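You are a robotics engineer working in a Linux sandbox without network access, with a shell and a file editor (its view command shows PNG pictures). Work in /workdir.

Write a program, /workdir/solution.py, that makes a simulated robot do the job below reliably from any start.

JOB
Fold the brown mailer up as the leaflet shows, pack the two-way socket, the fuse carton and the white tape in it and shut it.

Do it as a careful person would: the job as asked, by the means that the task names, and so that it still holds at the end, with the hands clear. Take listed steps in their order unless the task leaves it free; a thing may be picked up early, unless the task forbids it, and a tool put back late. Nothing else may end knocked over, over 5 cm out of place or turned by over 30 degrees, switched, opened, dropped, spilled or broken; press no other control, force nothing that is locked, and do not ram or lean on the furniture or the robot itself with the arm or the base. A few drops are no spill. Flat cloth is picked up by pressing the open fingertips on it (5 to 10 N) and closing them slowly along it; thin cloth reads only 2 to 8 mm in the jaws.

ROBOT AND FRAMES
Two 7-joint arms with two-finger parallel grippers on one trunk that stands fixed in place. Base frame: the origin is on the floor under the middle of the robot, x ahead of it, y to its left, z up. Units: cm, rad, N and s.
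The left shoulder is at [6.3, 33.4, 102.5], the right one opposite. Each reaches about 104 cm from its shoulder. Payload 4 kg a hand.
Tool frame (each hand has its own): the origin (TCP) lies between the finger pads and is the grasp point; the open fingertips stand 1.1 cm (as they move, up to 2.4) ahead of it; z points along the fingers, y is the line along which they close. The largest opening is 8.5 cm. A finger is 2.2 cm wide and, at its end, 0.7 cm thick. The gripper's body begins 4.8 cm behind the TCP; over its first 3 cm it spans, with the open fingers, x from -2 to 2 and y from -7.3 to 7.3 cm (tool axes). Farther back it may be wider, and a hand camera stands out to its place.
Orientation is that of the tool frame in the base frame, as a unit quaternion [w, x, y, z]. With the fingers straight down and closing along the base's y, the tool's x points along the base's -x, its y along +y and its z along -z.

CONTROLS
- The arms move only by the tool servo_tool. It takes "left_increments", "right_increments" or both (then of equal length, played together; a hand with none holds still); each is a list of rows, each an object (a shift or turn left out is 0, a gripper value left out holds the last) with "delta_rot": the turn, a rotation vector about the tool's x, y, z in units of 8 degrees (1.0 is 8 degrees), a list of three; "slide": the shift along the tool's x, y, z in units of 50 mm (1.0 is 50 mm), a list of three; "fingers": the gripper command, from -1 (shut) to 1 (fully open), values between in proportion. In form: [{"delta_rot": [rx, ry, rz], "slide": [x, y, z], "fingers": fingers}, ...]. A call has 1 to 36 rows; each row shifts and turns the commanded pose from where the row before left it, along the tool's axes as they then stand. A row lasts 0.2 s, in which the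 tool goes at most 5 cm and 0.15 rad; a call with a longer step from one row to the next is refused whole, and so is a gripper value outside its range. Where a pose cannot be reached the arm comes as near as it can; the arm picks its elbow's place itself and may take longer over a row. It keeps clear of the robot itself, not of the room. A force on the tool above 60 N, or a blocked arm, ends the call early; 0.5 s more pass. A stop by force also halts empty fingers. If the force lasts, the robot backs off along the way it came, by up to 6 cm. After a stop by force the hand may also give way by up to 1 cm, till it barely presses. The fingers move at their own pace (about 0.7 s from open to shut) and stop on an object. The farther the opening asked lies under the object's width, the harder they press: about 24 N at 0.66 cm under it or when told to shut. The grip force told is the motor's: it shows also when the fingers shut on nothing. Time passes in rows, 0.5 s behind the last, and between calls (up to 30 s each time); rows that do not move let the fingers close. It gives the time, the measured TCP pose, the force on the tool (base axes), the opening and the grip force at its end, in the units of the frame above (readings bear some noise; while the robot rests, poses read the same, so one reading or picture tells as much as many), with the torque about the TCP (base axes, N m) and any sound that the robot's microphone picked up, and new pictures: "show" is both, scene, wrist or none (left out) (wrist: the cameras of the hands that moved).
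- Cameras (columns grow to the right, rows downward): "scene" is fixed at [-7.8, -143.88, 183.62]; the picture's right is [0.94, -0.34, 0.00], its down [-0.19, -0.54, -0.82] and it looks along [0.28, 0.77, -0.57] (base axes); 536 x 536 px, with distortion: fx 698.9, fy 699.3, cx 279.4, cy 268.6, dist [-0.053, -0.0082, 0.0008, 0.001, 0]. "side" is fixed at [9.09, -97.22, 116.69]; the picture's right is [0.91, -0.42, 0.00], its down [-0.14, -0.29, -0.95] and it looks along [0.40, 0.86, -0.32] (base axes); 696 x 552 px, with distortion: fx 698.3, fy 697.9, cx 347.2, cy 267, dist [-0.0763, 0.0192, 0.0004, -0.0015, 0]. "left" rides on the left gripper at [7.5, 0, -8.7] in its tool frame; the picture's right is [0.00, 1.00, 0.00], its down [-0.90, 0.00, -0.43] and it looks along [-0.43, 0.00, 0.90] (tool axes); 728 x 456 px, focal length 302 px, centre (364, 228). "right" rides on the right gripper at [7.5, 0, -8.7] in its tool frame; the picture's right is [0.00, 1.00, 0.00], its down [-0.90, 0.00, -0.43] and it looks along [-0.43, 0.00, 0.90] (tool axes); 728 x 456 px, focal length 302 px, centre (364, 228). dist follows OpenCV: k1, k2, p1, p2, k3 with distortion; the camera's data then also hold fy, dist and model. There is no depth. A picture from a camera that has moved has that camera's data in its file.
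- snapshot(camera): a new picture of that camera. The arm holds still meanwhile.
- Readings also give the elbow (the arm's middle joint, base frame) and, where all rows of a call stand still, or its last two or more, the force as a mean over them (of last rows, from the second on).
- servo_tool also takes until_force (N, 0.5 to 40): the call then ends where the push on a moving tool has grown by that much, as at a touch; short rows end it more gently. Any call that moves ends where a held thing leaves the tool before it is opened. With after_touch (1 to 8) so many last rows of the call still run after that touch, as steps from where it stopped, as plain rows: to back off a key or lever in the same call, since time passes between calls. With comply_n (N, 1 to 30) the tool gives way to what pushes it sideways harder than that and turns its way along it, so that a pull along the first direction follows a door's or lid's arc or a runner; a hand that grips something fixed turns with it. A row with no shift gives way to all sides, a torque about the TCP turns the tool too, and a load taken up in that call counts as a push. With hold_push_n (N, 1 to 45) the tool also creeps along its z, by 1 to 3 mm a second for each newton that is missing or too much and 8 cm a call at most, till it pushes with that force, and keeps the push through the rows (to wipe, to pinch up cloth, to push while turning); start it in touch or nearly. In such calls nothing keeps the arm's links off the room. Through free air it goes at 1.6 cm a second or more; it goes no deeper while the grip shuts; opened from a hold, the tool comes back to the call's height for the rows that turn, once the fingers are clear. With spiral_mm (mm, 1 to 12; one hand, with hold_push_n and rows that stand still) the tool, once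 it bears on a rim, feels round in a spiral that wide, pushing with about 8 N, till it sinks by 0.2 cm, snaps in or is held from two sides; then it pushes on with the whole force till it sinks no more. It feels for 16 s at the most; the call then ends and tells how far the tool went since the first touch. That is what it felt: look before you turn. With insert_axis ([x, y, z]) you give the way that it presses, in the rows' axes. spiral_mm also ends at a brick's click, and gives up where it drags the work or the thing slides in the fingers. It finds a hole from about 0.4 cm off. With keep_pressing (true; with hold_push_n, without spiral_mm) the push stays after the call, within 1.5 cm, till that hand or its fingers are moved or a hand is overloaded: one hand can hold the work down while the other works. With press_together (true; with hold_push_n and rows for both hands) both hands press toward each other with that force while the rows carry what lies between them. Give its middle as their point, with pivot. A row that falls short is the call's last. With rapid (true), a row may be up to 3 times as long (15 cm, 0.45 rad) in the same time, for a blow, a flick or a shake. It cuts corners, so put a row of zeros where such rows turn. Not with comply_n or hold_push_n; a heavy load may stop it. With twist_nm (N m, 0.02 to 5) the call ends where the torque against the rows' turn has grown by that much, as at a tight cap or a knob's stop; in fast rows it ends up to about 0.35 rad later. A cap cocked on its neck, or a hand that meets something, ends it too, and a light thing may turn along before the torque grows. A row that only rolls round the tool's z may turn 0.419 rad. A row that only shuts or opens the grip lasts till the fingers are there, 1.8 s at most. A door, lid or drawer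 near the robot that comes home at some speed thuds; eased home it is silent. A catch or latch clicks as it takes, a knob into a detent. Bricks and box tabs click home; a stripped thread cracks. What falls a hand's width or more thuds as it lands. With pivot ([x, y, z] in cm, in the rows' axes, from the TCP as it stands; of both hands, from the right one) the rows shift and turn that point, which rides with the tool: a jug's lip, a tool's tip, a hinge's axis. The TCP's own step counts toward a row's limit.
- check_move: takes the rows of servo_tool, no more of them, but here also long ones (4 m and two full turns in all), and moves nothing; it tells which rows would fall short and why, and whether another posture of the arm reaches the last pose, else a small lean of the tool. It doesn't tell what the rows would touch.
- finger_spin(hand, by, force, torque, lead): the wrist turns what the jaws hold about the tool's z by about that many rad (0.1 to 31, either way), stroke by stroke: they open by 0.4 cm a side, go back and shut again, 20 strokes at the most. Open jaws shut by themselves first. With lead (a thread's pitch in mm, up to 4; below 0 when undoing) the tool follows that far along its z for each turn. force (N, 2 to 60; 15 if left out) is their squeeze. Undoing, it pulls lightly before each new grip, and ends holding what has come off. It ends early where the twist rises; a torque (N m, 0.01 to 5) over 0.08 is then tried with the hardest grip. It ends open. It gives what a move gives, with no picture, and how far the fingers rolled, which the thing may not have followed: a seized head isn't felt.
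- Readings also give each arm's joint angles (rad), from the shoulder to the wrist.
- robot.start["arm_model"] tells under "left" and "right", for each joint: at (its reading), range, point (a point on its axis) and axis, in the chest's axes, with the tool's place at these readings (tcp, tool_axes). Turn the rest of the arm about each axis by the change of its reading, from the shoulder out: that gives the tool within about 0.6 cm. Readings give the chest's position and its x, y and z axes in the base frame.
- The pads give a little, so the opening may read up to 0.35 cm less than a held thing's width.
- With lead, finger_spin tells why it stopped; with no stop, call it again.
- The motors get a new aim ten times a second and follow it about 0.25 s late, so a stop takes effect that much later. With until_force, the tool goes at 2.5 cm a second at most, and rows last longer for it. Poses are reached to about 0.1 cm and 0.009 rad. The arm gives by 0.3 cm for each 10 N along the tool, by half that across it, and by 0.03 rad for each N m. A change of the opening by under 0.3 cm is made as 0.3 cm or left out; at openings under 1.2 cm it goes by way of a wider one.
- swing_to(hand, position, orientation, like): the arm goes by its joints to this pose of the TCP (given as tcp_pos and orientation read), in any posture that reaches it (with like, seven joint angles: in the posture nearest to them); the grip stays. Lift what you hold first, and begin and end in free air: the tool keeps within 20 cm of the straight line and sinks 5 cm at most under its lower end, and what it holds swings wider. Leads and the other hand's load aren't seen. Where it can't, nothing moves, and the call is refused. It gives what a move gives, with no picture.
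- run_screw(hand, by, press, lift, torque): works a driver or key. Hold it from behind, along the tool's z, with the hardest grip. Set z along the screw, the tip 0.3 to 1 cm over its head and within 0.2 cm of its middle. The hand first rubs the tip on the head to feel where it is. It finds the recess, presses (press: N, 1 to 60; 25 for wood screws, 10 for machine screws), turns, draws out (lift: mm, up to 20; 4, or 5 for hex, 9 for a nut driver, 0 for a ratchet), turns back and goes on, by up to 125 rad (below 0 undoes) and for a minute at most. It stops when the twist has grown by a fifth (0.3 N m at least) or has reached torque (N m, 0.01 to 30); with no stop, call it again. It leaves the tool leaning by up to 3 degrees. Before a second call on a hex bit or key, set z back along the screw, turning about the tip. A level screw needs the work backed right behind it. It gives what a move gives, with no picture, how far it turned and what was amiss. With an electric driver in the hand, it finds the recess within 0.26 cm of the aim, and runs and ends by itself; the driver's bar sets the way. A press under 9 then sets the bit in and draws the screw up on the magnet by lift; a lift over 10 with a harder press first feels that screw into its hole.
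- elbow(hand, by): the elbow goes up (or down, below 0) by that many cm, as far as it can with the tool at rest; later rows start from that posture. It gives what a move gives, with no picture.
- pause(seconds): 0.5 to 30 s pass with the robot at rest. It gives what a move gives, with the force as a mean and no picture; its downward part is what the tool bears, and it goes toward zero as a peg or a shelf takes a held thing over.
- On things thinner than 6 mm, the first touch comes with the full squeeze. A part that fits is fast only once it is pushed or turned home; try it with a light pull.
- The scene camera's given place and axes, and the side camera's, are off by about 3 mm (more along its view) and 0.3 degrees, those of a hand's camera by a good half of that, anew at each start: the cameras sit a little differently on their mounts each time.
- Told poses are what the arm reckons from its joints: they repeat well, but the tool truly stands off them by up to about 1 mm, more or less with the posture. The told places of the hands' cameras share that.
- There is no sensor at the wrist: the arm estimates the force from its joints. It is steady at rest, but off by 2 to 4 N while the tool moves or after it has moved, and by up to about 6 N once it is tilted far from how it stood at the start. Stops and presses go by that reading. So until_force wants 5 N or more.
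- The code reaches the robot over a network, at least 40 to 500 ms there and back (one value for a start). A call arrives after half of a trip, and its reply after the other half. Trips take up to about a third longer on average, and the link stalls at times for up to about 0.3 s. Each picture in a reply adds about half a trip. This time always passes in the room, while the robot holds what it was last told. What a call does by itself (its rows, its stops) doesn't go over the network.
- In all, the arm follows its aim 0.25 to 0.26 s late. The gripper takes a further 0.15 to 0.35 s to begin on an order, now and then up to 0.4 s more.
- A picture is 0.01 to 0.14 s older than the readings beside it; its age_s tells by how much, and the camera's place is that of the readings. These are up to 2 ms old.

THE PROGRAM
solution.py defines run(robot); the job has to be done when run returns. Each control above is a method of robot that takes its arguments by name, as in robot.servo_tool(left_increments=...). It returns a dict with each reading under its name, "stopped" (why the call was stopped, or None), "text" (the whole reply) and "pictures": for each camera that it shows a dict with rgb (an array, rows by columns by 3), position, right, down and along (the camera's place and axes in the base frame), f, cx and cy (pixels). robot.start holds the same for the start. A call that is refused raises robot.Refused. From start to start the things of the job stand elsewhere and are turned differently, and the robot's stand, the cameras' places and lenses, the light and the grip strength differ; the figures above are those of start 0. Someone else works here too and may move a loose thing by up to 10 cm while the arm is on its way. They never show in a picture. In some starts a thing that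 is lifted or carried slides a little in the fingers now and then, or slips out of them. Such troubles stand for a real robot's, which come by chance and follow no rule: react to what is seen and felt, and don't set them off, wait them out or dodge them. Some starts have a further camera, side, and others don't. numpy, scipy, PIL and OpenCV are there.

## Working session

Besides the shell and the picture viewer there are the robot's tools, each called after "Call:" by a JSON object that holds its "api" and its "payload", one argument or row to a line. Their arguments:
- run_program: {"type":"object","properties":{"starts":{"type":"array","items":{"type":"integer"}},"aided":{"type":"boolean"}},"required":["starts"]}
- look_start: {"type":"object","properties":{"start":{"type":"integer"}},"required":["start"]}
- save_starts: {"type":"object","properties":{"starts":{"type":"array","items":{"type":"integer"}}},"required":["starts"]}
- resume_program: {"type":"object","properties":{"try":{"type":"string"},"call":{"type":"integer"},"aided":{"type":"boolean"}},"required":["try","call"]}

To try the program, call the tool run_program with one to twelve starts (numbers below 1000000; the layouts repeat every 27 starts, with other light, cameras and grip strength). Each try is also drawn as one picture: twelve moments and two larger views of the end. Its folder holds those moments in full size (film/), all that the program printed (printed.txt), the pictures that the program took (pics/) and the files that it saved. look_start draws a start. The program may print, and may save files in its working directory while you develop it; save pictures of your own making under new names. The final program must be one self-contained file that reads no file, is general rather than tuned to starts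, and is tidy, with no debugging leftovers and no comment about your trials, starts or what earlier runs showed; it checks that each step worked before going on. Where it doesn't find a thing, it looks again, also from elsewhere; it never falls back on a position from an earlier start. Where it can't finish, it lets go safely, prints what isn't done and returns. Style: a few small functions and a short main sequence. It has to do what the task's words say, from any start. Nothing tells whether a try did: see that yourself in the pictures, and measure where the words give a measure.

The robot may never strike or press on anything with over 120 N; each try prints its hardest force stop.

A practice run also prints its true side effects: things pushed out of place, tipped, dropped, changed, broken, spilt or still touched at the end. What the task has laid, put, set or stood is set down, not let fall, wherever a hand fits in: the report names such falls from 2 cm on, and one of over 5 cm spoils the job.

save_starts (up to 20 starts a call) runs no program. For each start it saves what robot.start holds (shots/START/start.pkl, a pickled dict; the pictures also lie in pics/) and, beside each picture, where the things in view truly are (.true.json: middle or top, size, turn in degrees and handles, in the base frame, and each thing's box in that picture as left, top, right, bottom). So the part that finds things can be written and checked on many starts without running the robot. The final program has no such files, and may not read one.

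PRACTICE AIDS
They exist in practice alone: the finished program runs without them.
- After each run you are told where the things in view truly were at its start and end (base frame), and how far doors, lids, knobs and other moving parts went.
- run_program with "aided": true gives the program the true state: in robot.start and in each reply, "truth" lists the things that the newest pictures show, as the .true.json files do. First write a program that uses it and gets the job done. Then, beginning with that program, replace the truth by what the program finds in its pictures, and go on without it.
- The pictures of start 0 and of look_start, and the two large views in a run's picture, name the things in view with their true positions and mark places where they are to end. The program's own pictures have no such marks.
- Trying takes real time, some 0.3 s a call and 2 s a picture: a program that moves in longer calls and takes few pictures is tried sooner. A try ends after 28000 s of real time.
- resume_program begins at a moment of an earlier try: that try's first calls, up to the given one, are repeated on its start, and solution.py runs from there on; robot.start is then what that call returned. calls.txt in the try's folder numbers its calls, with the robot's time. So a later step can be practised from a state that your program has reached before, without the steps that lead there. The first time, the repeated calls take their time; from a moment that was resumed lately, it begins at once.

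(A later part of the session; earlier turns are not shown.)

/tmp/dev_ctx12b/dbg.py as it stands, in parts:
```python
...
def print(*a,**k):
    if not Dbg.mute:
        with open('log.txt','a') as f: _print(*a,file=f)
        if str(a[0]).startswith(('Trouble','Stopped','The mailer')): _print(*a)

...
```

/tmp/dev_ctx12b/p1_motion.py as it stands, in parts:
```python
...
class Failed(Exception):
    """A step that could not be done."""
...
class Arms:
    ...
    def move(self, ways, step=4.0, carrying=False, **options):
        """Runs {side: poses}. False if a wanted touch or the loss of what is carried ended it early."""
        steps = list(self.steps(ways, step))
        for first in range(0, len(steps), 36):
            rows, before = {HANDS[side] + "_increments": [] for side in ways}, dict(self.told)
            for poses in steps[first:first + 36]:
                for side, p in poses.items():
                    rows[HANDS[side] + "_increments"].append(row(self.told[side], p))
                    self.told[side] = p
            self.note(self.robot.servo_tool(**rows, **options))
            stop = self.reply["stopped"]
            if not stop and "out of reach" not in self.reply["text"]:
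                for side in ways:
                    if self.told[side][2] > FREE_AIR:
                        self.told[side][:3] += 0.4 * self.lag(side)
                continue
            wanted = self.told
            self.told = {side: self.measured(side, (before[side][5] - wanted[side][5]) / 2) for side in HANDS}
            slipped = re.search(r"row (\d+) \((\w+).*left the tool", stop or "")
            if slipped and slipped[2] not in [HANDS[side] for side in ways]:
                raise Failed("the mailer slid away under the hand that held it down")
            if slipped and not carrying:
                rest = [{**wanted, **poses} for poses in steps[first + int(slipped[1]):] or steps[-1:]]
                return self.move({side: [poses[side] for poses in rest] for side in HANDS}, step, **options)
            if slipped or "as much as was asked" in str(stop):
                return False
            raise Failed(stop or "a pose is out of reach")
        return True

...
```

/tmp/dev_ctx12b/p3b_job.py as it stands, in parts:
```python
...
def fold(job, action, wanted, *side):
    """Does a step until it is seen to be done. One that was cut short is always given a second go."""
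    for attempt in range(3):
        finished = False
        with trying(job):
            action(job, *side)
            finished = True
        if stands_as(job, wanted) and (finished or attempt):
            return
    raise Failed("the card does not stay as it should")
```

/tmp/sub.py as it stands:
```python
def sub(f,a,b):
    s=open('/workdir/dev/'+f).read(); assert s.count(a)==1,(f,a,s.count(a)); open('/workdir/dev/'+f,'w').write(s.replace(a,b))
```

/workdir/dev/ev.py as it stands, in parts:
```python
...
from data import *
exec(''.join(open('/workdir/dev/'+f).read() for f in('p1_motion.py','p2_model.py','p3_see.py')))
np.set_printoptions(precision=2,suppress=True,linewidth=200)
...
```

View /tmp/e.png

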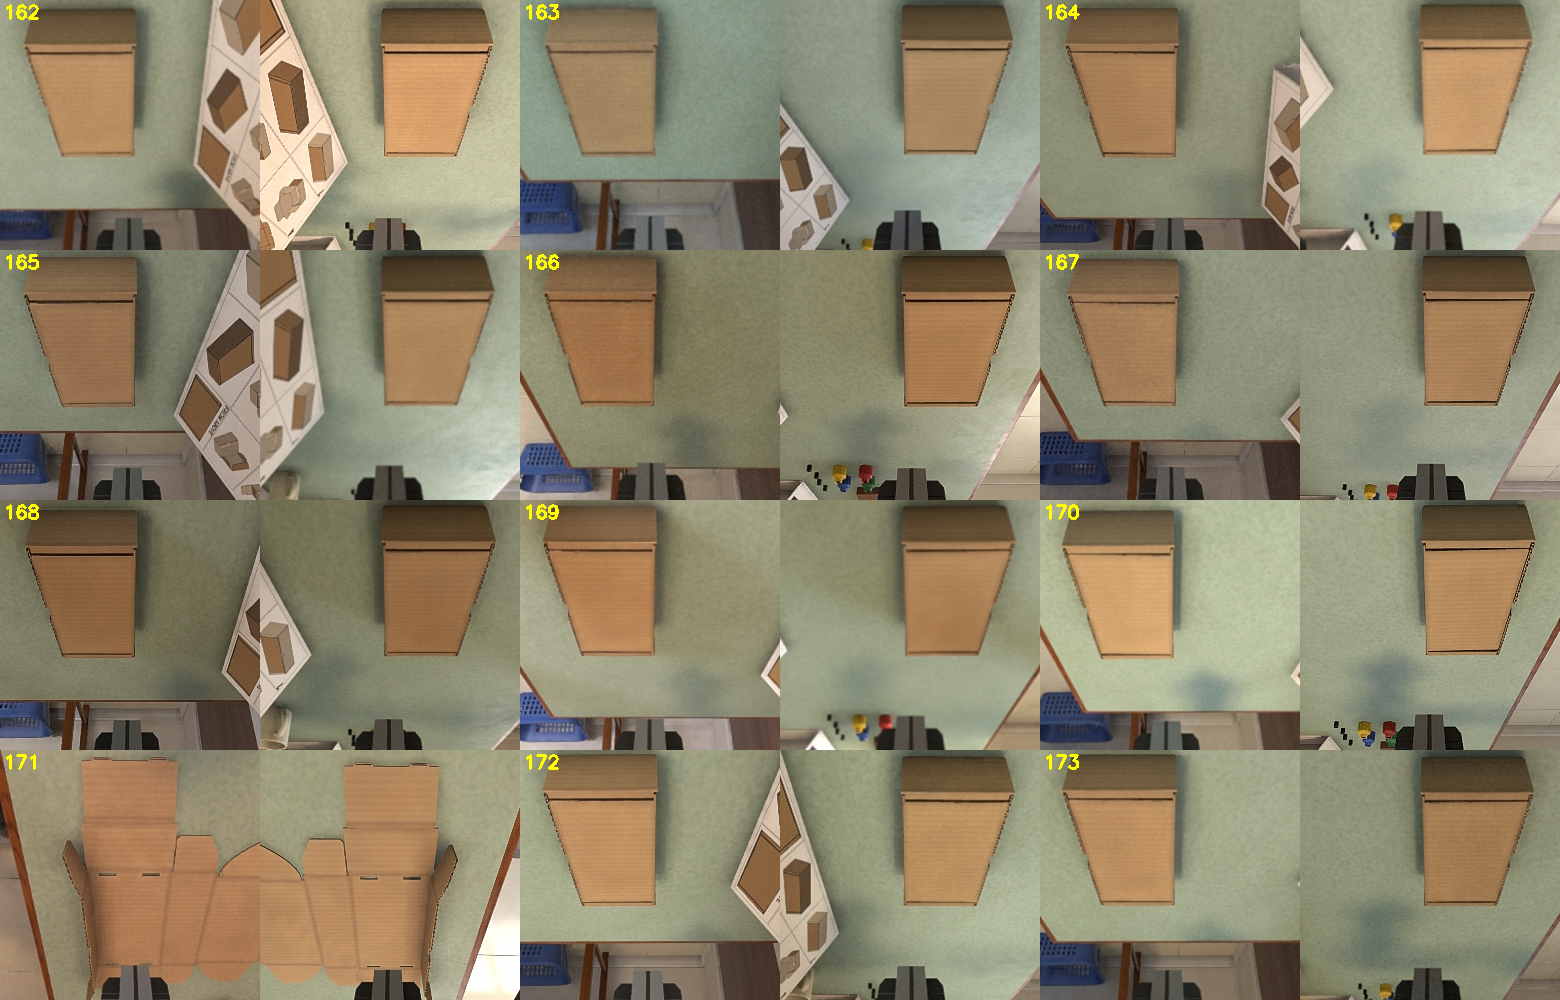

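```bash
cd /workdir; cat > /tmp/e3.py <<'E'
import sys; sys.path.insert(0,'/tmp')
from sub import sub
sub('p1_motion.py','''            if slipped or "as much as was asked" in str(stop):
                return False
''','''            if slipped:
                print("Trouble: an item slipped out of the fingers")
            if slipped or "as much as was asked" in str(stop):
                return False
''')
sub('p3b_job.py','''            return
    raise Failed("the card does not stay as it should")''','''            return
        print("Trouble: a fold is not as it should be")
    raise Failed("the card does not stay as it should")''')
E
python3 /tmp/e3.py; sed -i 's/"^prise|^pressed|/"^prise [^ ]* (0\\.[5-9]|1\\.)|^prised|^pressed|/' dev/lg; dev/all
```

```text
(no output)
```

Call:
{"api": "run_program", "payload": {
  "starts": [1092,1093,1094,1095,1096,1098,1099,1100,1101,1102,1103,1104],
  "aided": true
}}

```text
start 1092: the program ran to its end; ended at 1464 s after 572 calls; force stops 0; side effects: none; picture: runs/084_start1092/film.png
truly, at the start (base frame, cm): brown mailer middle [47.9, -9.6, 72.1], turned -123.0 degrees; two-way socket middle [52.9, -41.3, 73.0], turned 98.0 degrees; brown mailer inside top [48.3, -9.9, 72.3], turned -123.0 degrees; fuse carton middle [42.6, -34.4, 72.9], turned 17.0 degrees; white tape middle [45.3, 17.0, 72.9], turned -13.0 degrees; brown mailer left front ear middle [47.1, 5.1, 72.1], turned to -0.0 degrees (shut 90.0, open 0.0); brown mailer front wall middle [40.5, -4.9, 72.1], turned to 0.0 degrees (shut 90.0, open 0.0); brown mailer left outer wall middle [54.9, 1.3, 72.1], turned to -0.0 degrees (shut 90.0, open 0.0); brown mailer left wall top middle [56.8, 4.3, 72.1], turned to 0.0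 degrees (shut 90.0, open 0.0); brown mailer left inner wall middle [58.7, 7.1, 72.1], turned to 0.0 degrees (shut 90.0, open 0.0); brown mailer left back ear middle [61.7, -4.2, 72.1], turned to 0.0 degrees (shut 90.0, open 0.0); brown mailer back wall middle [55.4, -14.4, 72.1], turned to -0.0 degrees (shut 90.0, open 0.0); brown mailer right front ear middle [34.2, -15.1, 72.1], turned to -0.0 degrees (shut 90.0, open 0.0); brown mailer right lid wing middle [56.7, -28.3, 72.1], turned to 0.0 degrees (shut 90.0, open 0.0); brown mailer right outer wall middle [40.9, -20.6, 72.1], turned to -0.0 degrees (shut 90.0, open 0.0); brown mailer left lid wing middle [68.6, -9.8, 72.1], turned to 0.0 degrees (shut 90.0, open 0.0)
truly, at the end (base frame, cm): brown mailer middle [53.0, -0.4, 72.1], turned -90.0 degrees; two-way socket middle [53.0, -6.3, 73.3], turned 1.0 degrees; brown mailer inside top [53.4, -0.4, 72.3], turned -90.0 degrees; fuse carton middle [53.3, 5.1, 73.2], turned -179.0 degrees; white tape middle [52.5, -0.3, 73.2], turned 171.0 degrees; red plug shell middle [54.9, 47.9, 74.2], turned -90.0 degrees; green plug shell middle [54.8, 55.2, 74.2], turned -50.0 degrees; yellow plug shell middle [62.1, 47.9, 74.2], turned -70.0 degrees; blue plug shell middle [62.1, 55.2, 74.2], turned -30.0 degrees
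truly, parts that move: brown mailer left front ear turns from 90 (shut) to 0 (open) degrees: -0 at the start, -39.2 to 149.9 on the way, 89.5 at the end; brown mailer front wall turns from 90 (shut) to 0 (open) degrees: 0 at the start, 0 to 149.6 on the way, 89.3 at the end; brown mailer left outer wall turns from 90 (shut) to 0 (open) degrees: -0 at the start, -0 to 90.5 on the way, 89.6 at the end; brown mailer left wall top turns from 90 (shut) to 0 (open) degrees: 0 at the start, 0 to 94 on the way, 90.8 at the end; brown mailer left inner wall turns from 90 (shut) to 0 (open) degrees: 0 at the start, 0 to 139.5 on the way, 88.6 at the end; brown mailer left back ear turns from 90 (shut) to 0 (open) degrees: 0 at the start, -44.3 to 144.2 on the way, 89.5 at the end; brown mailer back wall turns from 90 (shut) to 0 (open) degrees: -0 at the start, -0 to 152.1 on the way, 91 at the end; brown mailer right front ear turns from 90 (shut) to 0 (open) degrees: -0 at the start, -39.2 to 148.4 on the way, 89.5 at the end
Trouble: a fold is not as it should be
The mailer is folded, packed and shut.

start 1093: the program ran to its end; ended at 842 s after 304 calls; force stops 0; side effects: none; picture: runs/084_start1093/film.png
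truly, at the start (base frame, cm): brown mailer middle [53.1, -6.7, 72.2], turned -88.0 degrees; two-way socket middle [58.7, -30.3, 73.3], turned 30.0 degrees; brown mailer inside top [53.5, -6.7, 72.3], turned -88.0 degrees; fuse carton middle [80.9, -22.6, 72.9], turned -116.0 degrees; white tape middle [66.5, 26.7, 72.9], turned -165.0 degrees; brown mailer right inner wall middle [53.8, -26.6, 72.2], turned to -0.0 degrees (shut 90.0, open 0.0); brown mailer left inner wall middle [52.5, 13.2, 72.2], turned to -0.0 degrees (shut 90.0, open 0.0); brown mailer left wall top middle [52.6, 9.7, 72.2], turned to -0.0 degrees (shut 90.0, open 0.0); brown mailer right wall top middle [53.7, -23.2, 72.2], turned to -0.0 degrees (shut 90.0, open 0.0); brown mailer left outer wall middle [52.7, 6.2, 72.2], turned to -0.0 degrees (shut 90.0, open 0.0); brown mailer right outer wall middle [53.6, -19.7, 72.2], turned to 0.0 degrees (shut 90.0, open 0.0); brown mailer left front ear middle [44.1, 5.0, 72.2], turned to -0.0 degrees (shut 90.0, open 0.0); brown mailer right front ear middle [44.9, -19.0, 72.2], turned to -0.0 degrees (shut 90.0, open 0.0); brown mailer left back ear middle [61.4, 5.5, 72.1], turned to 0.0 degrees (shut 90.0, open 0.0); brown mailer right back ear middle [62.2, -18.4, 72.1], turned to 0.0 degrees (shut 90.0, open 0.0); brown mailer left lid wing middle [70.2, 4.9, 72.1], turned to 0.0 degrees (shut 90.0, open 0.0)
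truly, at the end (base frame, cm): brown mailer middle [37.6, 0.8, 77.6], turned -105.0 degrees; two-way socket middle [63.3, -32.8, 73.0], turned 29.0 degrees; brown mailer inside top [37.9, 0.8, 77.2], turned -105.0 degrees; fuse carton middle [72.0, -26.0, 72.9], turned -117.0 degrees; white tape middle [66.4, 37.2, 72.9], turned -165.0 degrees
truly, parts that move: brown mailer right inner wall turns from 90 (shut) to 0 (open) degrees: -0 at the start, -0 to 137.3 on the way, 75.3 at the end; brown mailer left inner wall turns from 90 (shut) to 0 (open) degrees: -0 at the start, -0 to 0.8 on the way, 0.8 at the end; brown mailer left wall top turns from 90 (shut) to 0 (open) degrees: -0 at the start, -0 to 1 on the way, 1 at the end; brown mailer right wall top turns from 90 (shut) to 0 (open) degrees: -0 at the start, -0.7 to 70 on the way, 39.3 at the end; brown mailer left outer wall turns from 90 (shut) to 0 (open) degrees: -0 at the start, -0 to 1 on the way, 1 at the end; brown mailer right outer wall turns from 90 (shut) to 0 (open) degrees: 0 at the start, -0.1 to 90.5 on the way, 52.4 at the end; brown mailer left front ear turns from 90 (shut) to 0 (open) degrees: -0 at the start, -51.3 to 150.2 on the way, 87.8 at the end; brown mailer right front ear turns from 90 (shut) to 0 (open) degrees: -0 at the start, -51.3 to 151.5 on the way, 89.4 at the end
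Trouble: the tabs did not click
Stopped: the mailer does not lie as it should. Not done: fold the right wall, fold the left wall, place the box, pack the two-way socket, pack the fuse carton, pack the white tape, fold the tuck flap, fold the right wing, fold the left wing, shut the lid, draw the hands back.

start 1094: the program ran to its end; ended at 1401 s after 528 calls; force stops 0; side effects: none; picture: runs/084_start1094/film.png
truly, at the start (base frame, cm): brown mailer middle [47.5, -3.1, 72.1], turned -124.0 degrees; two-way socket middle [81.5, -23.0, 73.0], turned 17.0 degrees; brown mailer inside top [47.9, -3.3, 72.3], turned -124.0 degrees; fuse carton middle [61.6, -31.7, 72.9], turned 96.0 degrees; white tape middle [68.4, 31.8, 72.9], turned -141.0 degrees; brown mailer left front ear middle [47.1, 11.7, 72.1], turned to -0.0 degrees (shut 90.0, open 0.0); brown mailer left inner wall middle [58.7, 13.4, 72.1], turned to 0.0 degrees (shut 90.0, open 0.0); brown mailer left wall top middle [56.8, 10.6, 72.1], turned to 0.0 degrees (shut 90.0, open 0.0); brown mailer left outer wall middle [54.8, 7.7, 72.1], turned to -0.0 degrees (shut 90.0, open 0.0); brown mailer right back ear middle [48.0, -17.9, 72.1], turned to 0.0 degrees (shut 90.0, open 0.0); brown mailer right lid wing middle [55.9, -22.0, 72.1], turned to 0.0 degrees (shut 90.0, open 0.0); brown mailer front wall middle [40.3, 1.8, 72.1], turned to 0.0 degrees (shut 90.0, open 0.0); brown mailer left back ear middle [61.4, 2.0, 72.1], turned to 0.0 degrees (shut 90.0, open 0.0); brown mailer right inner wall middle [36.4, -19.6, 72.1], turned to 0.0 degrees (shut 90.0, open 0.0); brown mailer right wall top middle [38.3, -16.8, 72.1], turned to 0.0 degrees (shut 90.0, open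 0.0); brown mailer right outer wall middle [40.3, -13.9, 72.1], turned to -0.0 degrees (shut 90.0, open 0.0)
truly, at the end (base frame, cm): brown mailer middle [53.0, -0.5, 72.1], turned -90.0 degrees; two-way socket middle [53.7, -6.5, 73.3], turned -180.0 degrees; brown mailer inside top [53.4, -0.5, 72.3], turned -90.0 degrees; fuse carton middle [53.8, 5.0, 73.2], turned 1.0 degrees; white tape middle [53.6, -0.6, 73.2], turned 36.0 degrees
truly, parts that move: brown mailer left front ear turns from 90 (shut) to 0 (open) degrees: -0 at the start, -49 to 149.6 on the way, 89.5 at the end; brown mailer left inner wall turns from 90 (shut) to 0 (open) degrees: 0 at the start, 0 to 139.5 on the way, 90.9 at the end; brown mailer left wall top turns from 90 (shut) to 0 (open) degrees: 0 at the start, -0.2 to 91.7 on the way, 88.5 at the end; brown mailer left outer wall turns from 90 (shut) to 0 (open) degrees: -0 at the start, -0.1 to 90.6 on the way, 89.6 at the end; brown mailer right back ear turns from 90 (shut) to 0 (open) degrees: 0 at the start, -42.2 to 144.9 on the way, 89.5 at the end; brown mailer right lid wing turns from 90 (shut) to 0 (open) degrees: 0 at the start, 0 to 159.7 on the way, 92.7 at the end; brown mailer front wall turns from 90 (shut) to 0 (open) degrees: 0 at the start, 0 to 152.2 on the way, 89.2 at the end; brown mailer left back ear turns from 90 (shut) to 0 (open) degrees: 0 at the start, -42.2 to 146.7 on the way, 89.5 at the end
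The mailer is folded, packed and shut.

start 1095: the program ran to its end; ended at 1441 s after 550 calls; force stops 0; side effects: none; picture: runs/084_start1095/film.png
truly, at the start (base frame, cm): brown mailer middle [41.9, 7.4, 72.2], turned -107.0 degrees; two-way socket middle [50.0, -20.6, 73.0], turned -155.0 degrees; brown mailer inside top [42.3, 7.2, 72.3], turned -107.0 degrees; fuse carton middle [63.7, -20.3, 72.9], turned 155.0 degrees; white tape middle [63.8, 20.4, 72.9], turned -147.0 degrees; brown mailer left wall top middle [46.8, 23.1, 72.2], turned to -0.0 degrees (shut 90.0, open 0.0); brown mailer left outer wall middle [45.7, 19.8, 72.2], turned to 0.0 degrees (shut 90.0, open 0.0); brown mailer left back ear middle [53.7, 16.3, 72.2], turned to -0.0 degrees (shut 90.0, open 0.0); brown mailer left inner wall middle [47.8, 26.4, 72.2], turned to -0.0 degrees (shut 90.0, open 0.0); brown mailer left front ear middle [37.1, 21.4, 72.2], turned to -0.0 degrees (shut 90.0, open 0.0); brown mailer left lid wing middle [61.8, 12.7, 72.2], turned to -0.0 degrees (shut 90.0, open 0.0); brown mailer right lid wing middle [55.3, -8.4, 72.2], turned to -0.0 degrees (shut 90.0, open 0.0); brown mailer back wall middle [50.3, 4.7, 72.2], turned to 0.0 degrees (shut 90.0, open 0.0); brown mailer right back ear middle [46.6, -6.7, 72.2], turned to -0.0 degrees (shut 90.0, open 0.0); brown mailer front wall middle [33.5, 9.9, 72.2], turned to -0.0 degrees (shut 90.0, open 0.0); brown mailer right inner wall middle [36.0, -11.7, 72.2], turned to -0.0 degrees (shut 90.0, open 0.0)
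truly, at the end (base frame, cm): brown mailer middle [53.0, -0.7, 72.1], turned -90.0 degrees; two-way socket middle [53.5, -6.7, 73.3], turned -1.0 degrees; brown mailer inside top [53.4, -0.7, 72.3], turned -90.0 degrees; fuse carton middle [53.7, 5.2, 73.2], turned 0.0 degrees; white tape middle [53.5, -0.7, 73.2], turned 34.0 degrees; red plug shell middle [59.8, 62.9, 74.2], turned -90.0 degrees
truly, parts that move: brown mailer left wall top turns from 90 (shut) to 0 (open) degrees: -0 at the start, -0 to 94.1 on the way, 90.9 at the end; brown mailer left outer wall turns from 90 (shut) to 0 (open) degrees: 0 at the start, 0 to 90.5 on the way, 89.6 at the end; brown mailer left back ear turns from 90 (shut) to 0 (open) degrees: -0 at the start, -42.4 to 146.9 on the way, 89.5 at the end; brown mailer left inner wall turns from 90 (shut) to 0 (open) degrees: -0 at the start, -0 to 140 on the way, 88.4 at the end; brown mailer left front ear turns from 90 (shut) to 0 (open) degrees: -0 at the start, -45.8 to 148.2 on the way, 89.5 at the end; brown mailer left lid wing turns from 90 (shut) to 0 (open) degrees: -0 at the start, -20.9 to 157.3 on the way, 93.8 at the end; brown mailer right lid wing turns from 90 (shut) to 0 (open) degrees: -0 at the start, -0 to 157.5 on the way, 94 at the end; brown mailer back wall turns from 90 (shut) to 0 (open) degrees: 0 at the start, 0 to 151.6 on the way, 91.1 at the end
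The mailer is folded, packed and shut.

start 1096: the program ran to its end; ended at 1455 s after 569 calls; force stops 0; side effects: none; picture: runs/084_start1096/film.png
truly, at the start (base frame, cm): brown mailer middle [54.1, 11.3, 72.1], turned -76.0 degrees; two-way socket middle [74.8, -5.5, 73.0], turned 92.0 degrees; brown mailer inside top [54.5, 11.4, 72.3], turned -76.0 degrees; fuse carton middle [70.4, -25.0, 72.9], turned 0.0 degrees; white tape middle [72.6, 24.8, 73.2], turned 24.0 degrees; brown mailer left outer wall middle [50.9, 23.9, 72.1], turned to 0.0 degrees (shut 90.0, open 0.0); brown mailer left wall top middle [50.0, 27.3, 72.1], turned to -0.0 degrees (shut 90.0, open 0.0); brown mailer left front ear middle [42.7, 20.8, 72.1], turned to -0.0 degrees (shut 90.0, open 0.0); brown mailer left inner wall middle [49.2, 30.6, 72.1], turned to 0.0 degrees (shut 90.0, open 0.0); brown mailer left back ear middle [59.5, 25.1, 72.1], turned to 0.0 degrees (shut 90.0, open 0.0); brown mailer right inner wall middle [59.0, -8.0, 72.1], turned to -0.0 degrees (shut 90.0, open 0.0); brown mailer front wall middle [45.6, 9.2, 72.1], turned to -0.0 degrees (shut 90.0, open 0.0); brown mailer right wall top middle [58.1, -4.7, 72.1], turned to -0.0 degrees (shut 90.0, open 0.0); brown mailer right front ear middle [48.6, -2.4, 72.2], turned to -0.0 degrees (shut 90.0, open 0.0); brown mailer right outer wall middle [57.3, -1.3, 72.1], turned to -0.0 degrees (shut 90.0, open 0.0); brown mailer back wall middle [62.6, 13.5, 72.1], turned to -0.0 degrees (shut 90.0, open 0.0)
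truly, at the end (base frame, cm): brown mailer middle [53.1, -0.2, 72.1], turned -90.0 degrees; two-way socket middle [53.9, -6.0, 73.3], turned -1.0 degrees; brown mailer inside top [53.5, -0.2, 72.3], turned -90.0 degrees; fuse carton middle [53.6, 5.4, 73.2], turned 2.0 degrees; white tape middle [53.6, -0.2, 73.2], turned -155.0 degrees
truly, parts that move: brown mailer left outer wall turns from 90 (shut) to 0 (open) degrees: 0 at the start, 0 to 90.5 on the way, 89.6 at the end; brown mailer left wall top turns from 90 (shut) to 0 (open) degrees: -0 at the start, -0.3 to 91.8 on the way, 88.7 at the end; brown mailer left front ear turns from 90 (shut) to 0 (open) degrees: -0 at the start, -40.7 to 150.3 on the way, 89.5 at the end; brown mailer left inner wall turns from 90 (shut) to 0 (open) degrees: 0 at the start, 0 to 140.2 on the way, 90.6 at the end; brown mailer left back ear turns from 90 (shut) to 0 (open) degrees: 0 at the start, -42.4 to 145.8 on the way, 89.5 at the end; brown mailer right inner wall turns from 90 (shut) to 0 (open) degrees: -0 at the start, -0 to 133.2 on the way, 89.6 at the end; brown mailer front wall turns from 90 (shut) to 0 (open) degrees: -0 at the start, -0 to 150 on the way, 89.3 at the end; brown mailer right wall top turns from 90 (shut) to 0 (open) degrees: -0 at the start, -0.6 to 91.7 on the way, 89.7 at the end
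Trouble: an item slipped out of the fingers
The mailer is folded, packed and shut.

start 1098: the program ran to its end; ended at 1452 s after 530 calls; force stops 0; side effects: none; picture: runs/084_start1098/film.png
truly, at the start (base frame, cm): brown mailer middle [38.9, 3.4, 72.1], turned -110.0 degrees; two-way socket middle [36.8, -29.3, 73.0], turned -37.0 degrees; brown mailer inside top [39.3, 3.3, 72.3], turned -110.0 degrees; fuse carton middle [59.6, -25.0, 72.9], turned -52.0 degrees; white tape middle [61.7, 23.5, 72.9], turned -32.0 degrees; brown mailer left outer wall middle [43.5, 15.6, 72.1], turned to -0.0 degrees (shut 90.0, open 0.0); brown mailer left back ear middle [51.2, 11.6, 72.1], turned to 0.0 degrees (shut 90.0, open 0.0); brown mailer right lid wing middle [51.5, -13.0, 72.1], turned to 0.0 degrees (shut 90.0, open 0.0); brown mailer left wall top middle [44.7, 18.9, 72.1], turned to 0.0 degrees (shut 90.0, open 0.0); brown mailer back wall middle [47.2, 0.3, 72.1], turned to -0.0 degrees (shut 90.0, open 0.0); brown mailer left inner wall middle [45.9, 22.1, 72.1], turned to 0.0 degrees (shut 90.0, open 0.0); brown mailer left front ear middle [35.0, 17.7, 72.1], turned to -0.0 degrees (shut 90.0, open 0.0); brown mailer front wall middle [30.7, 6.5, 72.1], turned to 0.0 degrees (shut 90.0, open 0.0); brown mailer left lid wing middle [59.2, 7.6, 72.1], turned to 0.0 degrees (shut 90.0, open 0.0); brown mailer right back ear middle [42.9, -10.8, 72.1], turned to 0.0 degrees (shut 90.0, open 0.0); brown mailer lid middle [55.3, -2.7, 72.1], turned to -0.0 degrees (shut 90.0, open 0.0)
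truly, at the end (base frame, cm): brown mailer middle [53.0, 0.1, 72.1], turned -90.0 degrees; two-way socket middle [53.2, -5.8, 73.3], turned 180.0 degrees; brown mailer inside top [53.4, 0.1, 72.3], turned -90.0 degrees; fuse carton middle [53.1, 5.6, 73.2], turned -179.0 degrees; white tape middle [53.4, 0.0, 73.2], turned 154.0 degrees; red plug shell middle [54.9, 57.9, 74.2], turned -90.0 degrees; green plug shell middle [54.9, 65.1, 74.2], turned -50.0 degrees; yellow plug shell middle [62.1, 57.9, 74.2], turned -70.0 degrees; blue plug shell middle [62.1, 65.1, 74.2], turned -30.0 degrees
truly, parts that move: brown mailer left outer wall turns from 90 (shut) to 0 (open) degrees: -0 at the start, -0 to 90.5 on the way, 89.6 at the end; brown mailer left back ear turns from 90 (shut) to 0 (open) degrees: 0 at the start, -45.5 to 142.5 on the way, 89.5 at the end; brown mailer right lid wing turns from 90 (shut) to 0 (open) degrees: 0 at the start, 0 to 159.4 on the way, 92.8 at the end; brown mailer left wall top turns from 90 (shut) to 0 (open) degrees: 0 at the start, 0 to 94.1 on the way, 90.9 at the end; brown mailer back wall turns from 90 (shut) to 0 (open) degrees: -0 at the start, -0 to 152.4 on the way, 91.1 at the end; brown mailer left inner wall turns from 90 (shut) to 0 (open) degrees: 0 at the start, 0 to 140.3 on the way, 88.4 at the end; brown mailer left front ear turns from 90 (shut) to 0 (open) degrees: -0 at the start, -40 to 147.3 on the way, 89.5 at the end; brown mailer front wall turns from 90 (shut) to 0 (open) degrees: 0 at the start, 0 to 149.8 on the way, 89.2 at the end
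The mailer is folded, packed and shut.

start 1099: the program ran to its end; ended at 1559 s after 574 calls; force stops 0; side effects: none; picture: runs/084_start1099/film.png
truly, at the start (base frame, cm): brown mailer middle [56.3, 16.1, 72.2], turned 139.0 degrees; two-way socket middle [66.3, -10.6, 73.0], turned -123.0 degrees; brown mailer inside top [56.0, 15.8, 72.3], turned 139.0 degrees; fuse carton middle [67.6, -20.8, 72.9], turned 62.0 degrees; white tape middle [77.4, 39.9, 72.9], turned 52.0 degrees; brown mailer right front ear middle [52.9, 30.5, 72.2], turned to -0.0 degrees (shut 90.0, open 0.0); brown mailer right wall top middle [43.9, 26.9, 72.2], turned to -0.0 degrees (shut 90.0, open 0.0); brown mailer right inner wall middle [41.3, 29.2, 72.2], turned to -0.0 degrees (shut 90.0, open 0.0); brown mailer right outer wall middle [46.5, 24.6, 72.2], turned to 0.0 degrees (shut 90.0, open 0.0); brown mailer tuck flap middle [39.3, -3.3, 72.1], turned to 0.0 degrees (shut 90.0, open 0.0); brown mailer left lid wing middle [53.1, -4.3, 72.2], turned to -0.0 degrees (shut 90.0, open 0.0); brown mailer front wall middle [62.0, 22.7, 72.2], turned to -0.0 degrees (shut 90.0, open 0.0); brown mailer lid middle [44.8, 2.9, 72.2], turned to -0.0 degrees (shut 90.0, open 0.0); brown mailer right back ear middle [41.5, 17.5, 72.2], turned to -0.0 degrees (shut 90.0, open 0.0); brown mailer left back ear middle [59.6, 1.7, 72.2], turned to -0.0 degrees (shut 90.0, open 0.0); brown mailer back wall middle [50.5, 9.4, 72.2], turned to 0.0 degrees (shut 90.0, open 0.0)
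truly, at the end (base frame, cm): brown mailer middle [53.2, -0.6, 72.1], turned -90.0 degrees; two-way socket middle [53.8, -6.5, 73.3], turned 0.0 degrees; brown mailer inside top [53.6, -0.6, 72.3], turned -90.0 degrees; fuse carton middle [53.9, 5.1, 73.2], turned 1.0 degrees; white tape middle [53.7, -0.7, 73.2], turned -143.0 degrees
truly, parts that move: brown mailer right front ear turns from 90 (shut) to 0 (open) degrees: -0 at the start, -40.8 to 148 on the way, 89.5 at the end; brown mailer right wall top turns from 90 (shut) to 0 (open) degrees: -0 at the start, -0.6 to 89.5 on the way, 87.5 at the end; brown mailer right inner wall turns from 90 (shut) to 0 (open) degrees: -0 at the start, -0 to 138.6 on the way, 91.8 at the end; brown mailer right outer wall turns from 90 (shut) to 0 (open) degrees: 0 at the start, 0 to 90.5 on the way, 89.6 at the end; brown mailer tuck flap turns from 90 (shut) to 0 (open) degrees: 0 at the start, 0 to 117.5 on the way, 89.3 at the end; brown mailer left lid wing turns from 90 (shut) to 0 (open) degrees: -0 at the start, -20.8 to 157.5 on the way, 94 at the end; brown mailer front wall turns from 90 (shut) to 0 (open) degrees: -0 at the start, -0 to 150 on the way, 89.2 at the end; brown mailer lid turns from 90 (shut) to 0 (open) degrees: -0 at the start, -29.3 to 90.3 on the way, 90.3 at the end
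The mailer is folded, packed and shut.

start 1100: the program ran to its end; ended at 1387 s after 549 calls; force stops 0; side effects: none; picture: runs/084_start1100/film.png
truly, at the start (base frame, cm): brown mailer middle [49.0, 1.6, 72.2], turned -64.0 degrees; two-way socket middle [75.2, -24.4, 73.0], turned 80.0 degrees; brown mailer inside top [49.4, 1.8, 72.3], turned -64.0 degrees; fuse carton middle [42.1, -22.7, 72.9], turned 7.0 degrees; white tape middle [72.5, 25.7, 72.9], turned -62.0 degrees; brown mailer left back ear middle [51.6, 16.2, 72.2], turned to -0.0 degrees (shut 90.0, open 0.0); brown mailer left lid wing middle [59.9, 19.1, 72.2], turned to -0.0 degrees (shut 90.0, open 0.0); brown mailer left outer wall middle [43.3, 13.3, 72.2], turned to 0.0 degrees (shut 90.0, open 0.0); brown mailer left wall top middle [41.8, 16.4, 72.2], turned to -0.0 degrees (shut 90.0, open 0.0); brown mailer left inner wall middle [40.3, 19.5, 72.2], turned to -0.0 degrees (shut 90.0, open 0.0); brown mailer back wall middle [57.0, 5.4, 72.2], turned to 0.0 degrees (shut 90.0, open 0.0); brown mailer lid middle [64.7, 9.2, 72.2], turned to -0.0 degrees (shut 90.0, open 0.0); brown mailer left front ear middle [36.0, 8.6, 72.2], turned to -0.0 degrees (shut 90.0, open 0.0); brown mailer right front ear middle [46.5, -13.0, 72.2], turned to -0.0 degrees (shut 90.0, open 0.0); brown mailer right inner wall middle [57.7, -16.3, 72.2], turned to -0.0 degrees (shut 90.0, open 0.0); brown mailer right wall top middle [56.2, -13.2, 72.2], turned to -0.0 degrees (shut 90.0, open 0.0)
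truly, at the end (base frame, cm): brown mailer middle [53.0, -0.3, 72.1], turned -89.0 degrees; two-way socket middle [53.7, -6.3, 73.3], turned -179.0 degrees; brown mailer inside top [53.4, -0.3, 72.3], turned -89.0 degrees; fuse carton middle [53.6, 5.4, 73.2], turned -178.0 degrees; white tape middle [53.6, -0.4, 73.2], turned 114.0 degrees
truly, parts that move: brown mailer left back ear turns from 90 (shut) to 0 (open) degrees: -0 at the start, -45.6 to 147.2 on the way, 89.5 at the end; brown mailer left lid wing turns from 90 (shut) to 0 (open) degrees: -0 at the start, -21.1 to 156.2 on the way, 93.1 at the end; brown mailer left outer wall turns from 90 (shut) to 0 (open) degrees: 0 at the start, 0 to 90.5 on the way, 89.6 at the end; brown mailer left wall top turns from 90 (shut) to 0 (open) degrees: -0 at the start, -0 to 94 on the way, 91 at the end; brown mailer left inner wall turns from 90 (shut) to 0 (open) degrees: -0 at the start, -0 to 130.8 on the way, 88.4 at the end; brown mailer back wall turns from 90 (shut) to 0 (open) degrees: 0 at the start, 0 to 152.5 on the way, 91.1 at the end; brown mailer lid turns from 90 (shut) to 0 (open) degrees: -0 at the start, -27.5 to 90.7 on the way, 90.7 at the end; brown mailer left front ear turns from 90 (shut) to 0 (open) degrees: -0 at the start, -48.2 to 150.1 on the way, 89.5 at the end
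The mailer is folded, packed and shut.

start 1101: the program ran to its end; ended at 1514 s after 549 calls; force stops 0; side effects: none; picture: runs/084_start1101/film.png
truly, at the start (base frame, cm): brown mailer middle [50.9, 10.7, 72.2], turned 145.0 degrees; two-way socket middle [52.8, -27.1, 73.0], turned 77.0 degrees; brown mailer inside top [50.6, 10.4, 72.3], turned 145.0 degrees; fuse carton middle [73.3, -25.3, 72.9], turned -153.0 degrees; white tape middle [68.0, 29.2, 72.9], turned -15.0 degrees; brown mailer right front ear middle [46.0, 24.7, 72.2], turned to -0.0 degrees (shut 90.0, open 0.0); brown mailer front wall middle [55.9, 17.9, 72.2], turned to -0.0 degrees (shut 90.0, open 0.0); brown mailer left lid wing middle [49.9, -9.9, 72.2], turned to -0.0 degrees (shut 90.0, open 0.0); brown mailer right outer wall middle [40.2, 18.2, 72.2], turned to -0.0 degrees (shut 90.0, open 0.0); brown mailer right wall top middle [37.4, 20.2, 72.2], turned to -0.0 degrees (shut 90.0, open 0.0); brown mailer tuck flap middle [36.1, -10.3, 72.1], turned to 0.0 degrees (shut 90.0, open 0.0); brown mailer left back ear middle [55.7, -3.3, 72.2], turned to -0.0 degrees (shut 90.0, open 0.0); brown mailer right inner wall middle [34.6, 22.2, 72.2], turned to -0.0 degrees (shut 90.0, open 0.0); brown mailer left front ear middle [65.7, 10.9, 72.2], turned to -0.0 degrees (shut 90.0, open 0.0); brown mailer lid middle [40.9, -3.6, 72.2], turned to 0.0 degrees (shut 90.0, open 0.0); brown mailer back wall middle [45.8, 3.5, 72.2], turned to -0.0 degrees (shut 90.0, open 0.0)
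truly, at the end (base frame, cm): brown mailer middle [52.9, -0.8, 72.1], turned -89.0 degrees; two-way socket middle [53.6, -6.9, 73.3], turned 1.0 degrees; brown mailer inside top [53.3, -0.8, 72.3], turned -89.0 degrees; fuse carton middle [53.4, 5.0, 73.2], turned 3.0 degrees; white tape middle [53.5, -0.8, 73.2], turned 164.0 degrees
truly, parts that move: brown mailer right front ear turns from 90 (shut) to 0 (open) degrees: -0 at the start, -43.5 to 146.8 on the way, 89.5 at the end; brown mailer front wall turns from 90 (shut) to 0 (open) degrees: -0 at the start, -0 to 150.7 on the way, 89.3 at the end; brown mailer left lid wing turns from 90 (shut) to 0 (open) degrees: -0 at the start, -20.5 to 157 on the way, 93.7 at the end; brown mailer right outer wall turns from 90 (shut) to 0 (open) degrees: -0 at the start, -0 to 90.5 on the way, 89.6 at the end; brown mailer right wall top turns from 90 (shut) to 0 (open) degrees: -0 at the start, -0.6 to 94 on the way, 92.1 at the end; brown mailer tuck flap turns from 90 (shut) to 0 (open) degrees: 0 at the start, 0 to 120.6 on the way, 90.6 at the end; brown mailer left back ear turns from 90 (shut) to 0 (open) degrees: -0 at the start, -45 to 148 on the way, 89.5 at the end; brown mailer right inner wall turns from 90 (shut) to 0 (open) degrees: -0 at the start, -0 to 138.9 on the way, 87.3 at the end
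The mailer is folded, packed and shut.

start 1102: the program ran to its end; ended at 1726 s after 623 calls; force stops 0; side effects: none; picture: runs/084_start1102/film.png
truly, at the start (base frame, cm): brown mailer middle [43.3, -8.1, 72.1], turned -112.0 degrees; two-way socket middle [60.6, -19.7, 73.3], turned 62.0 degrees; brown mailer inside top [43.7, -8.3, 72.3], turned -112.0 degrees; fuse carton middle [71.9, -31.6, 72.9], turned -5.0 degrees; white tape middle [61.6, 15.4, 72.9], turned 137.0 degrees; brown mailer left inner wall middle [50.8, 10.3, 72.1], turned to -0.0 degrees (shut 90.0, open 0.0); brown mailer left wall top middle [49.5, 7.1, 72.1], turned to -0.0 degrees (shut 90.0, open 0.0); brown mailer left outer wall middle [48.2, 3.9, 72.1], turned to -0.0 degrees (shut 90.0, open 0.0); brown mailer left back ear middle [55.8, -0.3, 72.1], turned to 0.0 degrees (shut 90.0, open 0.0); brown mailer right lid wing middle [55.3, -24.9, 72.1], turned to 0.0 degrees (shut 90.0, open 0.0); brown mailer left front ear middle [39.8, 6.2, 72.2], turned to -0.0 degrees (shut 90.0, open 0.0); brown mailer right back ear middle [46.8, -22.5, 72.1], turned to 0.0 degrees (shut 90.0, open 0.0); brown mailer left lid wing middle [63.6, -4.5, 72.1], turned to 0.0 degrees (shut 90.0, open 0.0); brown mailer right inner wall middle [35.8, -26.6, 72.1], turned to 0.0 degrees (shut 90.0, open 0.0); brown mailer right wall top middle [37.1, -23.4, 72.1], turned to 0.0 degrees (shut 90.0, open 0.0); brown mailer back wall middle [51.5, -11.5, 72.1], turned to -0.0 degrees (shut 90.0, open 0.0)
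truly, at the end (base frame, cm): brown mailer middle [53.0, 0.0, 72.1], turned -90.0 degrees; two-way socket middle [54.3, -6.0, 73.3], turned 2.0 degrees; brown mailer inside top [53.4, 0.0, 72.3], turned -90.0 degrees; fuse carton middle [53.9, 6.0, 73.2], turned -179.0 degrees; white tape middle [54.1, 0.1, 73.2], turned -35.0 degrees; red plug shell middle [64.8, 57.9, 74.2], turned -90.0 degrees
truly, parts that move: brown mailer left inner wall turns from 90 (shut) to 0 (open) degrees: -0 at the start, -0 to 140 on the way, 92.2 at the end; brown mailer left wall top turns from 90 (shut) to 0 (open) degrees: -0 at the start, -0 to 90.6 on the way, 87.2 at the end; brown mailer left outer wall turns from 90 (shut) to 0 (open) degrees: -0 at the start, -0 to 90.5 on the way, 89.6 at the end; brown mailer left back ear turns from 90 (shut) to 0 (open) degrees: 0 at the start, -41.2 to 148.3 on the way, 89.5 at the end; brown mailer right lid wing turns from 90 (shut) to 0 (open) degrees: 0 at the start, 0 to 158.2 on the way, 93 at the end; brown mailer left front ear turns from 90 (shut) to 0 (open) degrees: -0 at the start, -46 to 144.5 on the way, 89.5 at the end; brown mailer right back ear turns from 90 (shut) to 0 (open) degrees: 0 at the start, -41.2 to 145.9 on the way, 89.5 at the end; brown mailer left lid wing turns from 90 (shut) to 0 (open) degrees: 0 at the start, -21.1 to 156.5 on the way, 93.3 at the end
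Trouble: the mailer slid away under the hand that held it down
Trouble: a fold is not as it should be
Trouble: an item slipped out of the fingers
Trouble: an item slipped out of the fingers
The mailer is folded, packed and shut.

start 1103: the program ran to its end; ended at 1374 s after 527 calls; force stops 0; side effects: none; picture: runs/084_start1103/film.png
truly, at the start (base frame, cm): brown mailer middle [45.9, 3.8, 72.2], turned -131.0 degrees; two-way socket middle [48.6, -26.1, 73.0], turned -8.0 degrees; brown mailer inside top [46.2, 3.5, 72.3], turned -131.0 degrees; fuse carton middle [59.1, -26.4, 72.9], turned 39.0 degrees; white tape middle [58.3, 29.2, 72.9], turned 149.0 degrees; brown mailer left front ear middle [47.3, 18.5, 72.2], turned to -0.0 degrees (shut 90.0, open 0.0); brown mailer left outer wall middle [54.5, 13.5, 72.2], turned to 0.0 degrees (shut 90.0, open 0.0); brown mailer left wall top middle [56.8, 16.1, 72.2], turned to -0.0 degrees (shut 90.0, open 0.0); brown mailer left inner wall middle [59.0, 18.7, 72.2], turned to -0.0 degrees (shut 90.0, open 0.0); brown mailer left back ear middle [60.3, 7.1, 72.2], turned to -0.0 degrees (shut 90.0, open 0.0); brown mailer front wall middle [39.3, 9.5, 72.2], turned to -0.0 degrees (shut 90.0, open 0.0); brown mailer right lid wing middle [51.8, -16.1, 72.2], turned to -0.0 degrees (shut 90.0, open 0.0); brown mailer back wall middle [52.5, -2.1, 72.2], turned to 0.0 degrees (shut 90.0, open 0.0); mailer leaflet middle [80.7, 13.5, 85.3], turned -70.0 degrees; brown mailer right back ear middle [44.5, -11.0, 72.2], turned to -0.0 degrees (shut 90.0, open 0.0); brown mailer left lid wing middle [66.3, 0.5, 72.2], turned to -0.0 degrees (shut 90.0, open 0.0)
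truly, at the end (base frame, cm): brown mailer middle [53.0, -0.5, 72.1], turned -90.0 degrees; two-way socket middle [53.2, -6.3, 73.3], turned 180.0 degrees; brown mailer inside top [53.4, -0.5, 72.3], turned -90.0 degrees; fuse carton middle [53.1, 5.2, 73.2], turned -179.0 degrees; white tape middle [53.5, -0.5, 73.2], turned -27.0 degrees; red plug shell middle [54.9, 62.9, 74.2], turned -90.0 degrees; green plug shell middle [54.9, 70.1, 74.2], turned -50.0 degrees; yellow plug shell middle [62.1, 62.9, 74.2], turned -70.0 degrees
truly, parts that move: brown mailer left front ear turns from 90 (shut) to 0 (open) degrees: -0 at the start, -44.7 to 150.3 on the way, 89.5 at the end; brown mailer left outer wall turns from 90 (shut) to 0 (open) degrees: 0 at the start, 0 to 90.5 on the way, 89.6 at the end; brown mailer left wall top turns from 90 (shut) to 0 (open) degrees: -0 at the start, -0 to 93.9 on the way, 90.5 at the end; brown mailer left inner wall turns from 90 (shut) to 0 (open) degrees: -0 at the start, -0 to 140.9 on the way, 88.9 at the end; brown mailer left back ear turns from 90 (shut) to 0 (open) degrees: -0 at the start, -42.3 to 145.5 on the way, 89.5 at the end; brown mailer front wall turns from 90 (shut) to 0 (open) degrees: -0 at the start, -0 to 151 on the way, 89.2 at the end; brown mailer right lid wing turns from 90 (shut) to 0 (open) degrees: -0 at the start, -0 to 156.5 on the way, 93.3 at the end; brown mailer back wall turns from 90 (shut) to 0 (open) degrees: 0 at the start, 0 to 151.6 on the way, 91.1 at the end
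The mailer is folded, packed and shut.

start 1104: the program ran to its end; ended at 1362 s after 533 calls; force stops 0; side effects: none; picture: runs/084_start1104/film.png
truly, at the start (base frame, cm): brown mailer middle [52.9, -4.6, 72.2], turned -47.0 degrees; two-way socket middle [69.7, -31.8, 73.0], turned 53.0 degrees; brown mailer inside top [53.2, -4.3, 72.3], turned -47.0 degrees; fuse carton middle [49.4, -30.5, 72.9], turned 111.0 degrees; white tape middle [56.7, 24.8, 72.9], turned -97.0 degrees; brown mailer right front ear middle [54.9, -19.2, 72.2], turned to -0.0 degrees (shut 90.0, open 0.0); brown mailer front wall middle [46.6, -10.6, 72.2], turned to -0.0 degrees (shut 90.0, open 0.0); brown mailer left back ear middle [51.0, 10.1, 72.2], turned to -0.0 degrees (shut 90.0, open 0.0); brown mailer left lid wing middle [58.1, 15.5, 72.2], turned to -0.0 degrees (shut 90.0, open 0.0); brown mailer right outer wall middle [61.9, -14.0, 72.2], turned to 0.0 degrees (shut 90.0, open 0.0); brown mailer right wall top middle [64.3, -16.5, 72.2], turned to -0.0 degrees (shut 90.0, open 0.0); brown mailer right inner wall middle [66.6, -19.0, 72.2], turned to -0.0 degrees (shut 90.0, open 0.0); brown mailer left wall top middle [41.6, 7.4, 72.2], turned to -0.0 degrees (shut 90.0, open 0.0); brown mailer left outer wall middle [44.0, 4.9, 72.2], turned to 0.0 degrees (shut 90.0, open 0.0); brown mailer left inner wall middle [39.3, 9.9, 72.2], turned to -0.0 degrees (shut 90.0, open 0.0); brown mailer lid middle [65.6, 7.4, 72.2], turned to -0.0 degrees (shut 90.0, open 0.0)
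truly, at the end (base frame, cm): brown mailer middle [53.1, 0.2, 72.1], turned -90.0 degrees; two-way socket middle [53.4, -5.6, 73.3], turned 0.0 degrees; brown mailer inside top [53.5, 0.2, 72.3], turned -90.0 degrees; fuse carton middle [53.3, 5.8, 73.2], turned 2.0 degrees; white tape middle [53.4, 0.2, 73.2], turned 88.0 degrees; red plug shell middle [64.9, 57.9, 74.2], turned -90.0 degrees
truly, parts that move: brown mailer right front ear turns from 90 (shut) to 0 (open) degrees: -0 at the start, -46 to 151.1 on the way, 89.5 at the end; brown mailer front wall turns from 90 (shut) to 0 (open) degrees: -0 at the start, -0 to 151.4 on the way, 89.2 at the end; brown mailer left back ear turns from 90 (shut) to 0 (open) degrees: -0 at the start, -43.9 to 143.9 on the way, 89.5 at the end; brown mailer left lid wing turns from 90 (shut) to 0 (open) degrees: -0 at the start, -20.6 to 156 on the way, 90.7 at the end; brown mailer right outer wall turns from 90 (shut) to 0 (open) degrees: 0 at the start, -0.1 to 90.5 on the way, 89.6 at the end; brown mailer right wall top turns from 90 (shut) to 0 (open) degrees: -0 at the start, -0.6 to 93.1 on the way, 91 at the end; brown mailer right inner wall turns from 90 (shut) to 0 (open) degrees: -0 at the start, -0 to 139 on the way, 88.4 at the end; brown mailer left wall top turns from 90 (shut) to 0 (open) degrees: -0 at the start, -0 to 94 on the way, 90.7 at the end
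The mailer is folded, packed and shut.
```

```bash
cd /workdir; for n in 1092 1093 1102; do dev/lg 084_start$n | grep -v "pick\|look_for\|in hand"; done; grep -E "LOOK|prise|pinch|Trouble" runs/084_start1093/log.txt | tail -9 | cut -c1-260; for d in runs/084_*; do echo $(grep -E "^prise " $d/log.txt | awk '{printf "%s:%s ",$2,$3}') "|" $(grep -E "^pinch" $d/log.txt | awk '{print $2}') "|" $(grep -c "heard" $d/log.txt); done
```

```text
== 084_start1092
#64 slide_blank (48.0,-9.2,-123)(44.1,-0.0,-90)(44.1,-0.0,-90)
prise 0 0.24 3.32231291733868
prise 0.25 0.47 6.444669697982391
pinch 1.16
pinch 1.48
  !! ["stopped in row 6 (left hand): the force on the tool changed by as much as was asked; 
#512 LOOK BAD lid:1 lw:57 0.60 fit  e(0.00,0.12,2.0) box  e(0.00,0.17,0.0)
Trouble: a fold is not as it should be
The mailer is folded, packed and shut.
== 084_start1093
#86 slide_blank (53.2,-6.7,-88)(43.8,-0.0,-90)(43.8,-0.0,-90)
prise 0 0.38 4.459155223468597
pinch 1.73
Trouble: the tabs did not click
Stopped: the mailer does not lie as it should. Not done: fold the right wall, fold the left wall, place the box, pack the socket, pack the carton, pack the tape, fold the
== 084_start1102
#64 slide_blank (43.4,-8.2,-112)(45.1,-0.0,-90)(45.1,-0.0,-90)
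prise 0 0.49 5.694729296526564
Trouble: the mailer slid away under the hand that held it down
#191 LOOK BAD lid:-13 front:83 lfe:-25 lbe:-26 0.97 fit  e(0.27,0.02,-0.4) box  e(0.27,0.02,-0.6)
Trouble: a fold is not as it should be
pinch 1.08
pinch 1.08
Trouble: an item slipped out of the fingers
  !! ['stopped in row 9 (right hand): the held thing left the tool; 
#355 put_in False
Trouble: an item slipped out of the fingers
  !! ['stopped in row 7 (right hand): the held thing left the tool; 
#425 put_in False
The mailer is folded, packed and shut.
#196 LOOK ok lid:-10 front:77 rfe:88 rbe:88 0.95 fit  e(0.04,0.09,0.2) box  e(-0.16,0.09,-0.2) M(0.1,0.2) y0 lfe=-27 lwing=15 rbe=85 rfe=90
#222 LOOK ok lid:-11 front:81 lfe:88 lbe:88 0.97 fit  e(0.09,0.04,0.2) box  e(0.04,-0.01,0.2) M(-0.0,-0.0) y-0 lfe=88 lwing=15 rbe=85 rfe=90
#247 LOOK ok lid:-13 front:93 lw:-3 0.97 fit  e(0.09,-0.01,0.0) box  e(0.09,0.04,0.2) M(0.0,-0.1) y-0 lfe=88 lwing=-3 rbe=85 rfe=90
prise 0 0.83 12.739951503935655
prised -0.05 M(-0.3,-0.1) y0 bw=88 fw=92 lbe=85 lfe=88 lid=-13 rbe=85 rfe=90 riw=21
pinch 1.73 M(-0.3,-0.1) y0 bw=87 fw=92 lbe=85 lfe=88 rbe=90 rfe=90 riw=132 row=90 rwt=34
Trouble: the tabs did not click
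#293 LOOK ok lid:-118 ro:74 rt:90 ri:90 0.64 fit  e(4.68,-5.19,27.6) box  e(6.88,-0.64,16.0) M(-1.1,-6.9) y-16 tilt74 lbe=85 lfe=88 rbe=84 rfe=89 riw=75 row=52 rwt=39
#302 LOOK ok lid:-128 ro:97 rt:130 ri:90 0.75 fit  e(5.58,-3.64,32.8) box  e(6.88,-0.64,16.0) M(-0.8,-6.9) y-16 tilt74 lfe=88 rfe=89 riw=75 row=52 rwt=39
0:1.00 0:0.24 0.25:0.47 0.5:0.72 0:1.02 0:0.98 | 1.16 1.48 | 2
0:0.73 0:0.38 0.25:0.61 0:0.83 | 1.73 | 0
0:0.81 0:0.56 0:0.83 0:0.91 | 1.56 1.33 | 2
0:1.02 0:0.58 0:0.92 0:0.85 | 1.25 1.12 | 2
0:0.94 0:0.50 0:0.90 0:0.92 | 1.36 1.12 | 2
0:0.87 0:0.27 0.25:0.50 0:0.89 0:0.90 | 1.71 1.8 | 2
0:1.01 0:0.51 0:0.82 0:0.92 | 1.71 1.68 | 2
0:0.85 0:0.66 0:1.00 0:0.88 | 1.71 1.64 | 2
0:1.02 0:0.50 0:0.93 0:0.90 | 1.61 1.56 | 2
0:0.99 0:0.49 0:0.94 0:0.92 | 1.08 1.08 | 2
0:1.00 0:0.37 0.25:0.61 0:1.05 0:0.92 | 1.16 1.25 | 2
0:0.95 0:0.39 0.25:0.63 0:0.80 0:0.90 | 1.68 1.52 | 2
```

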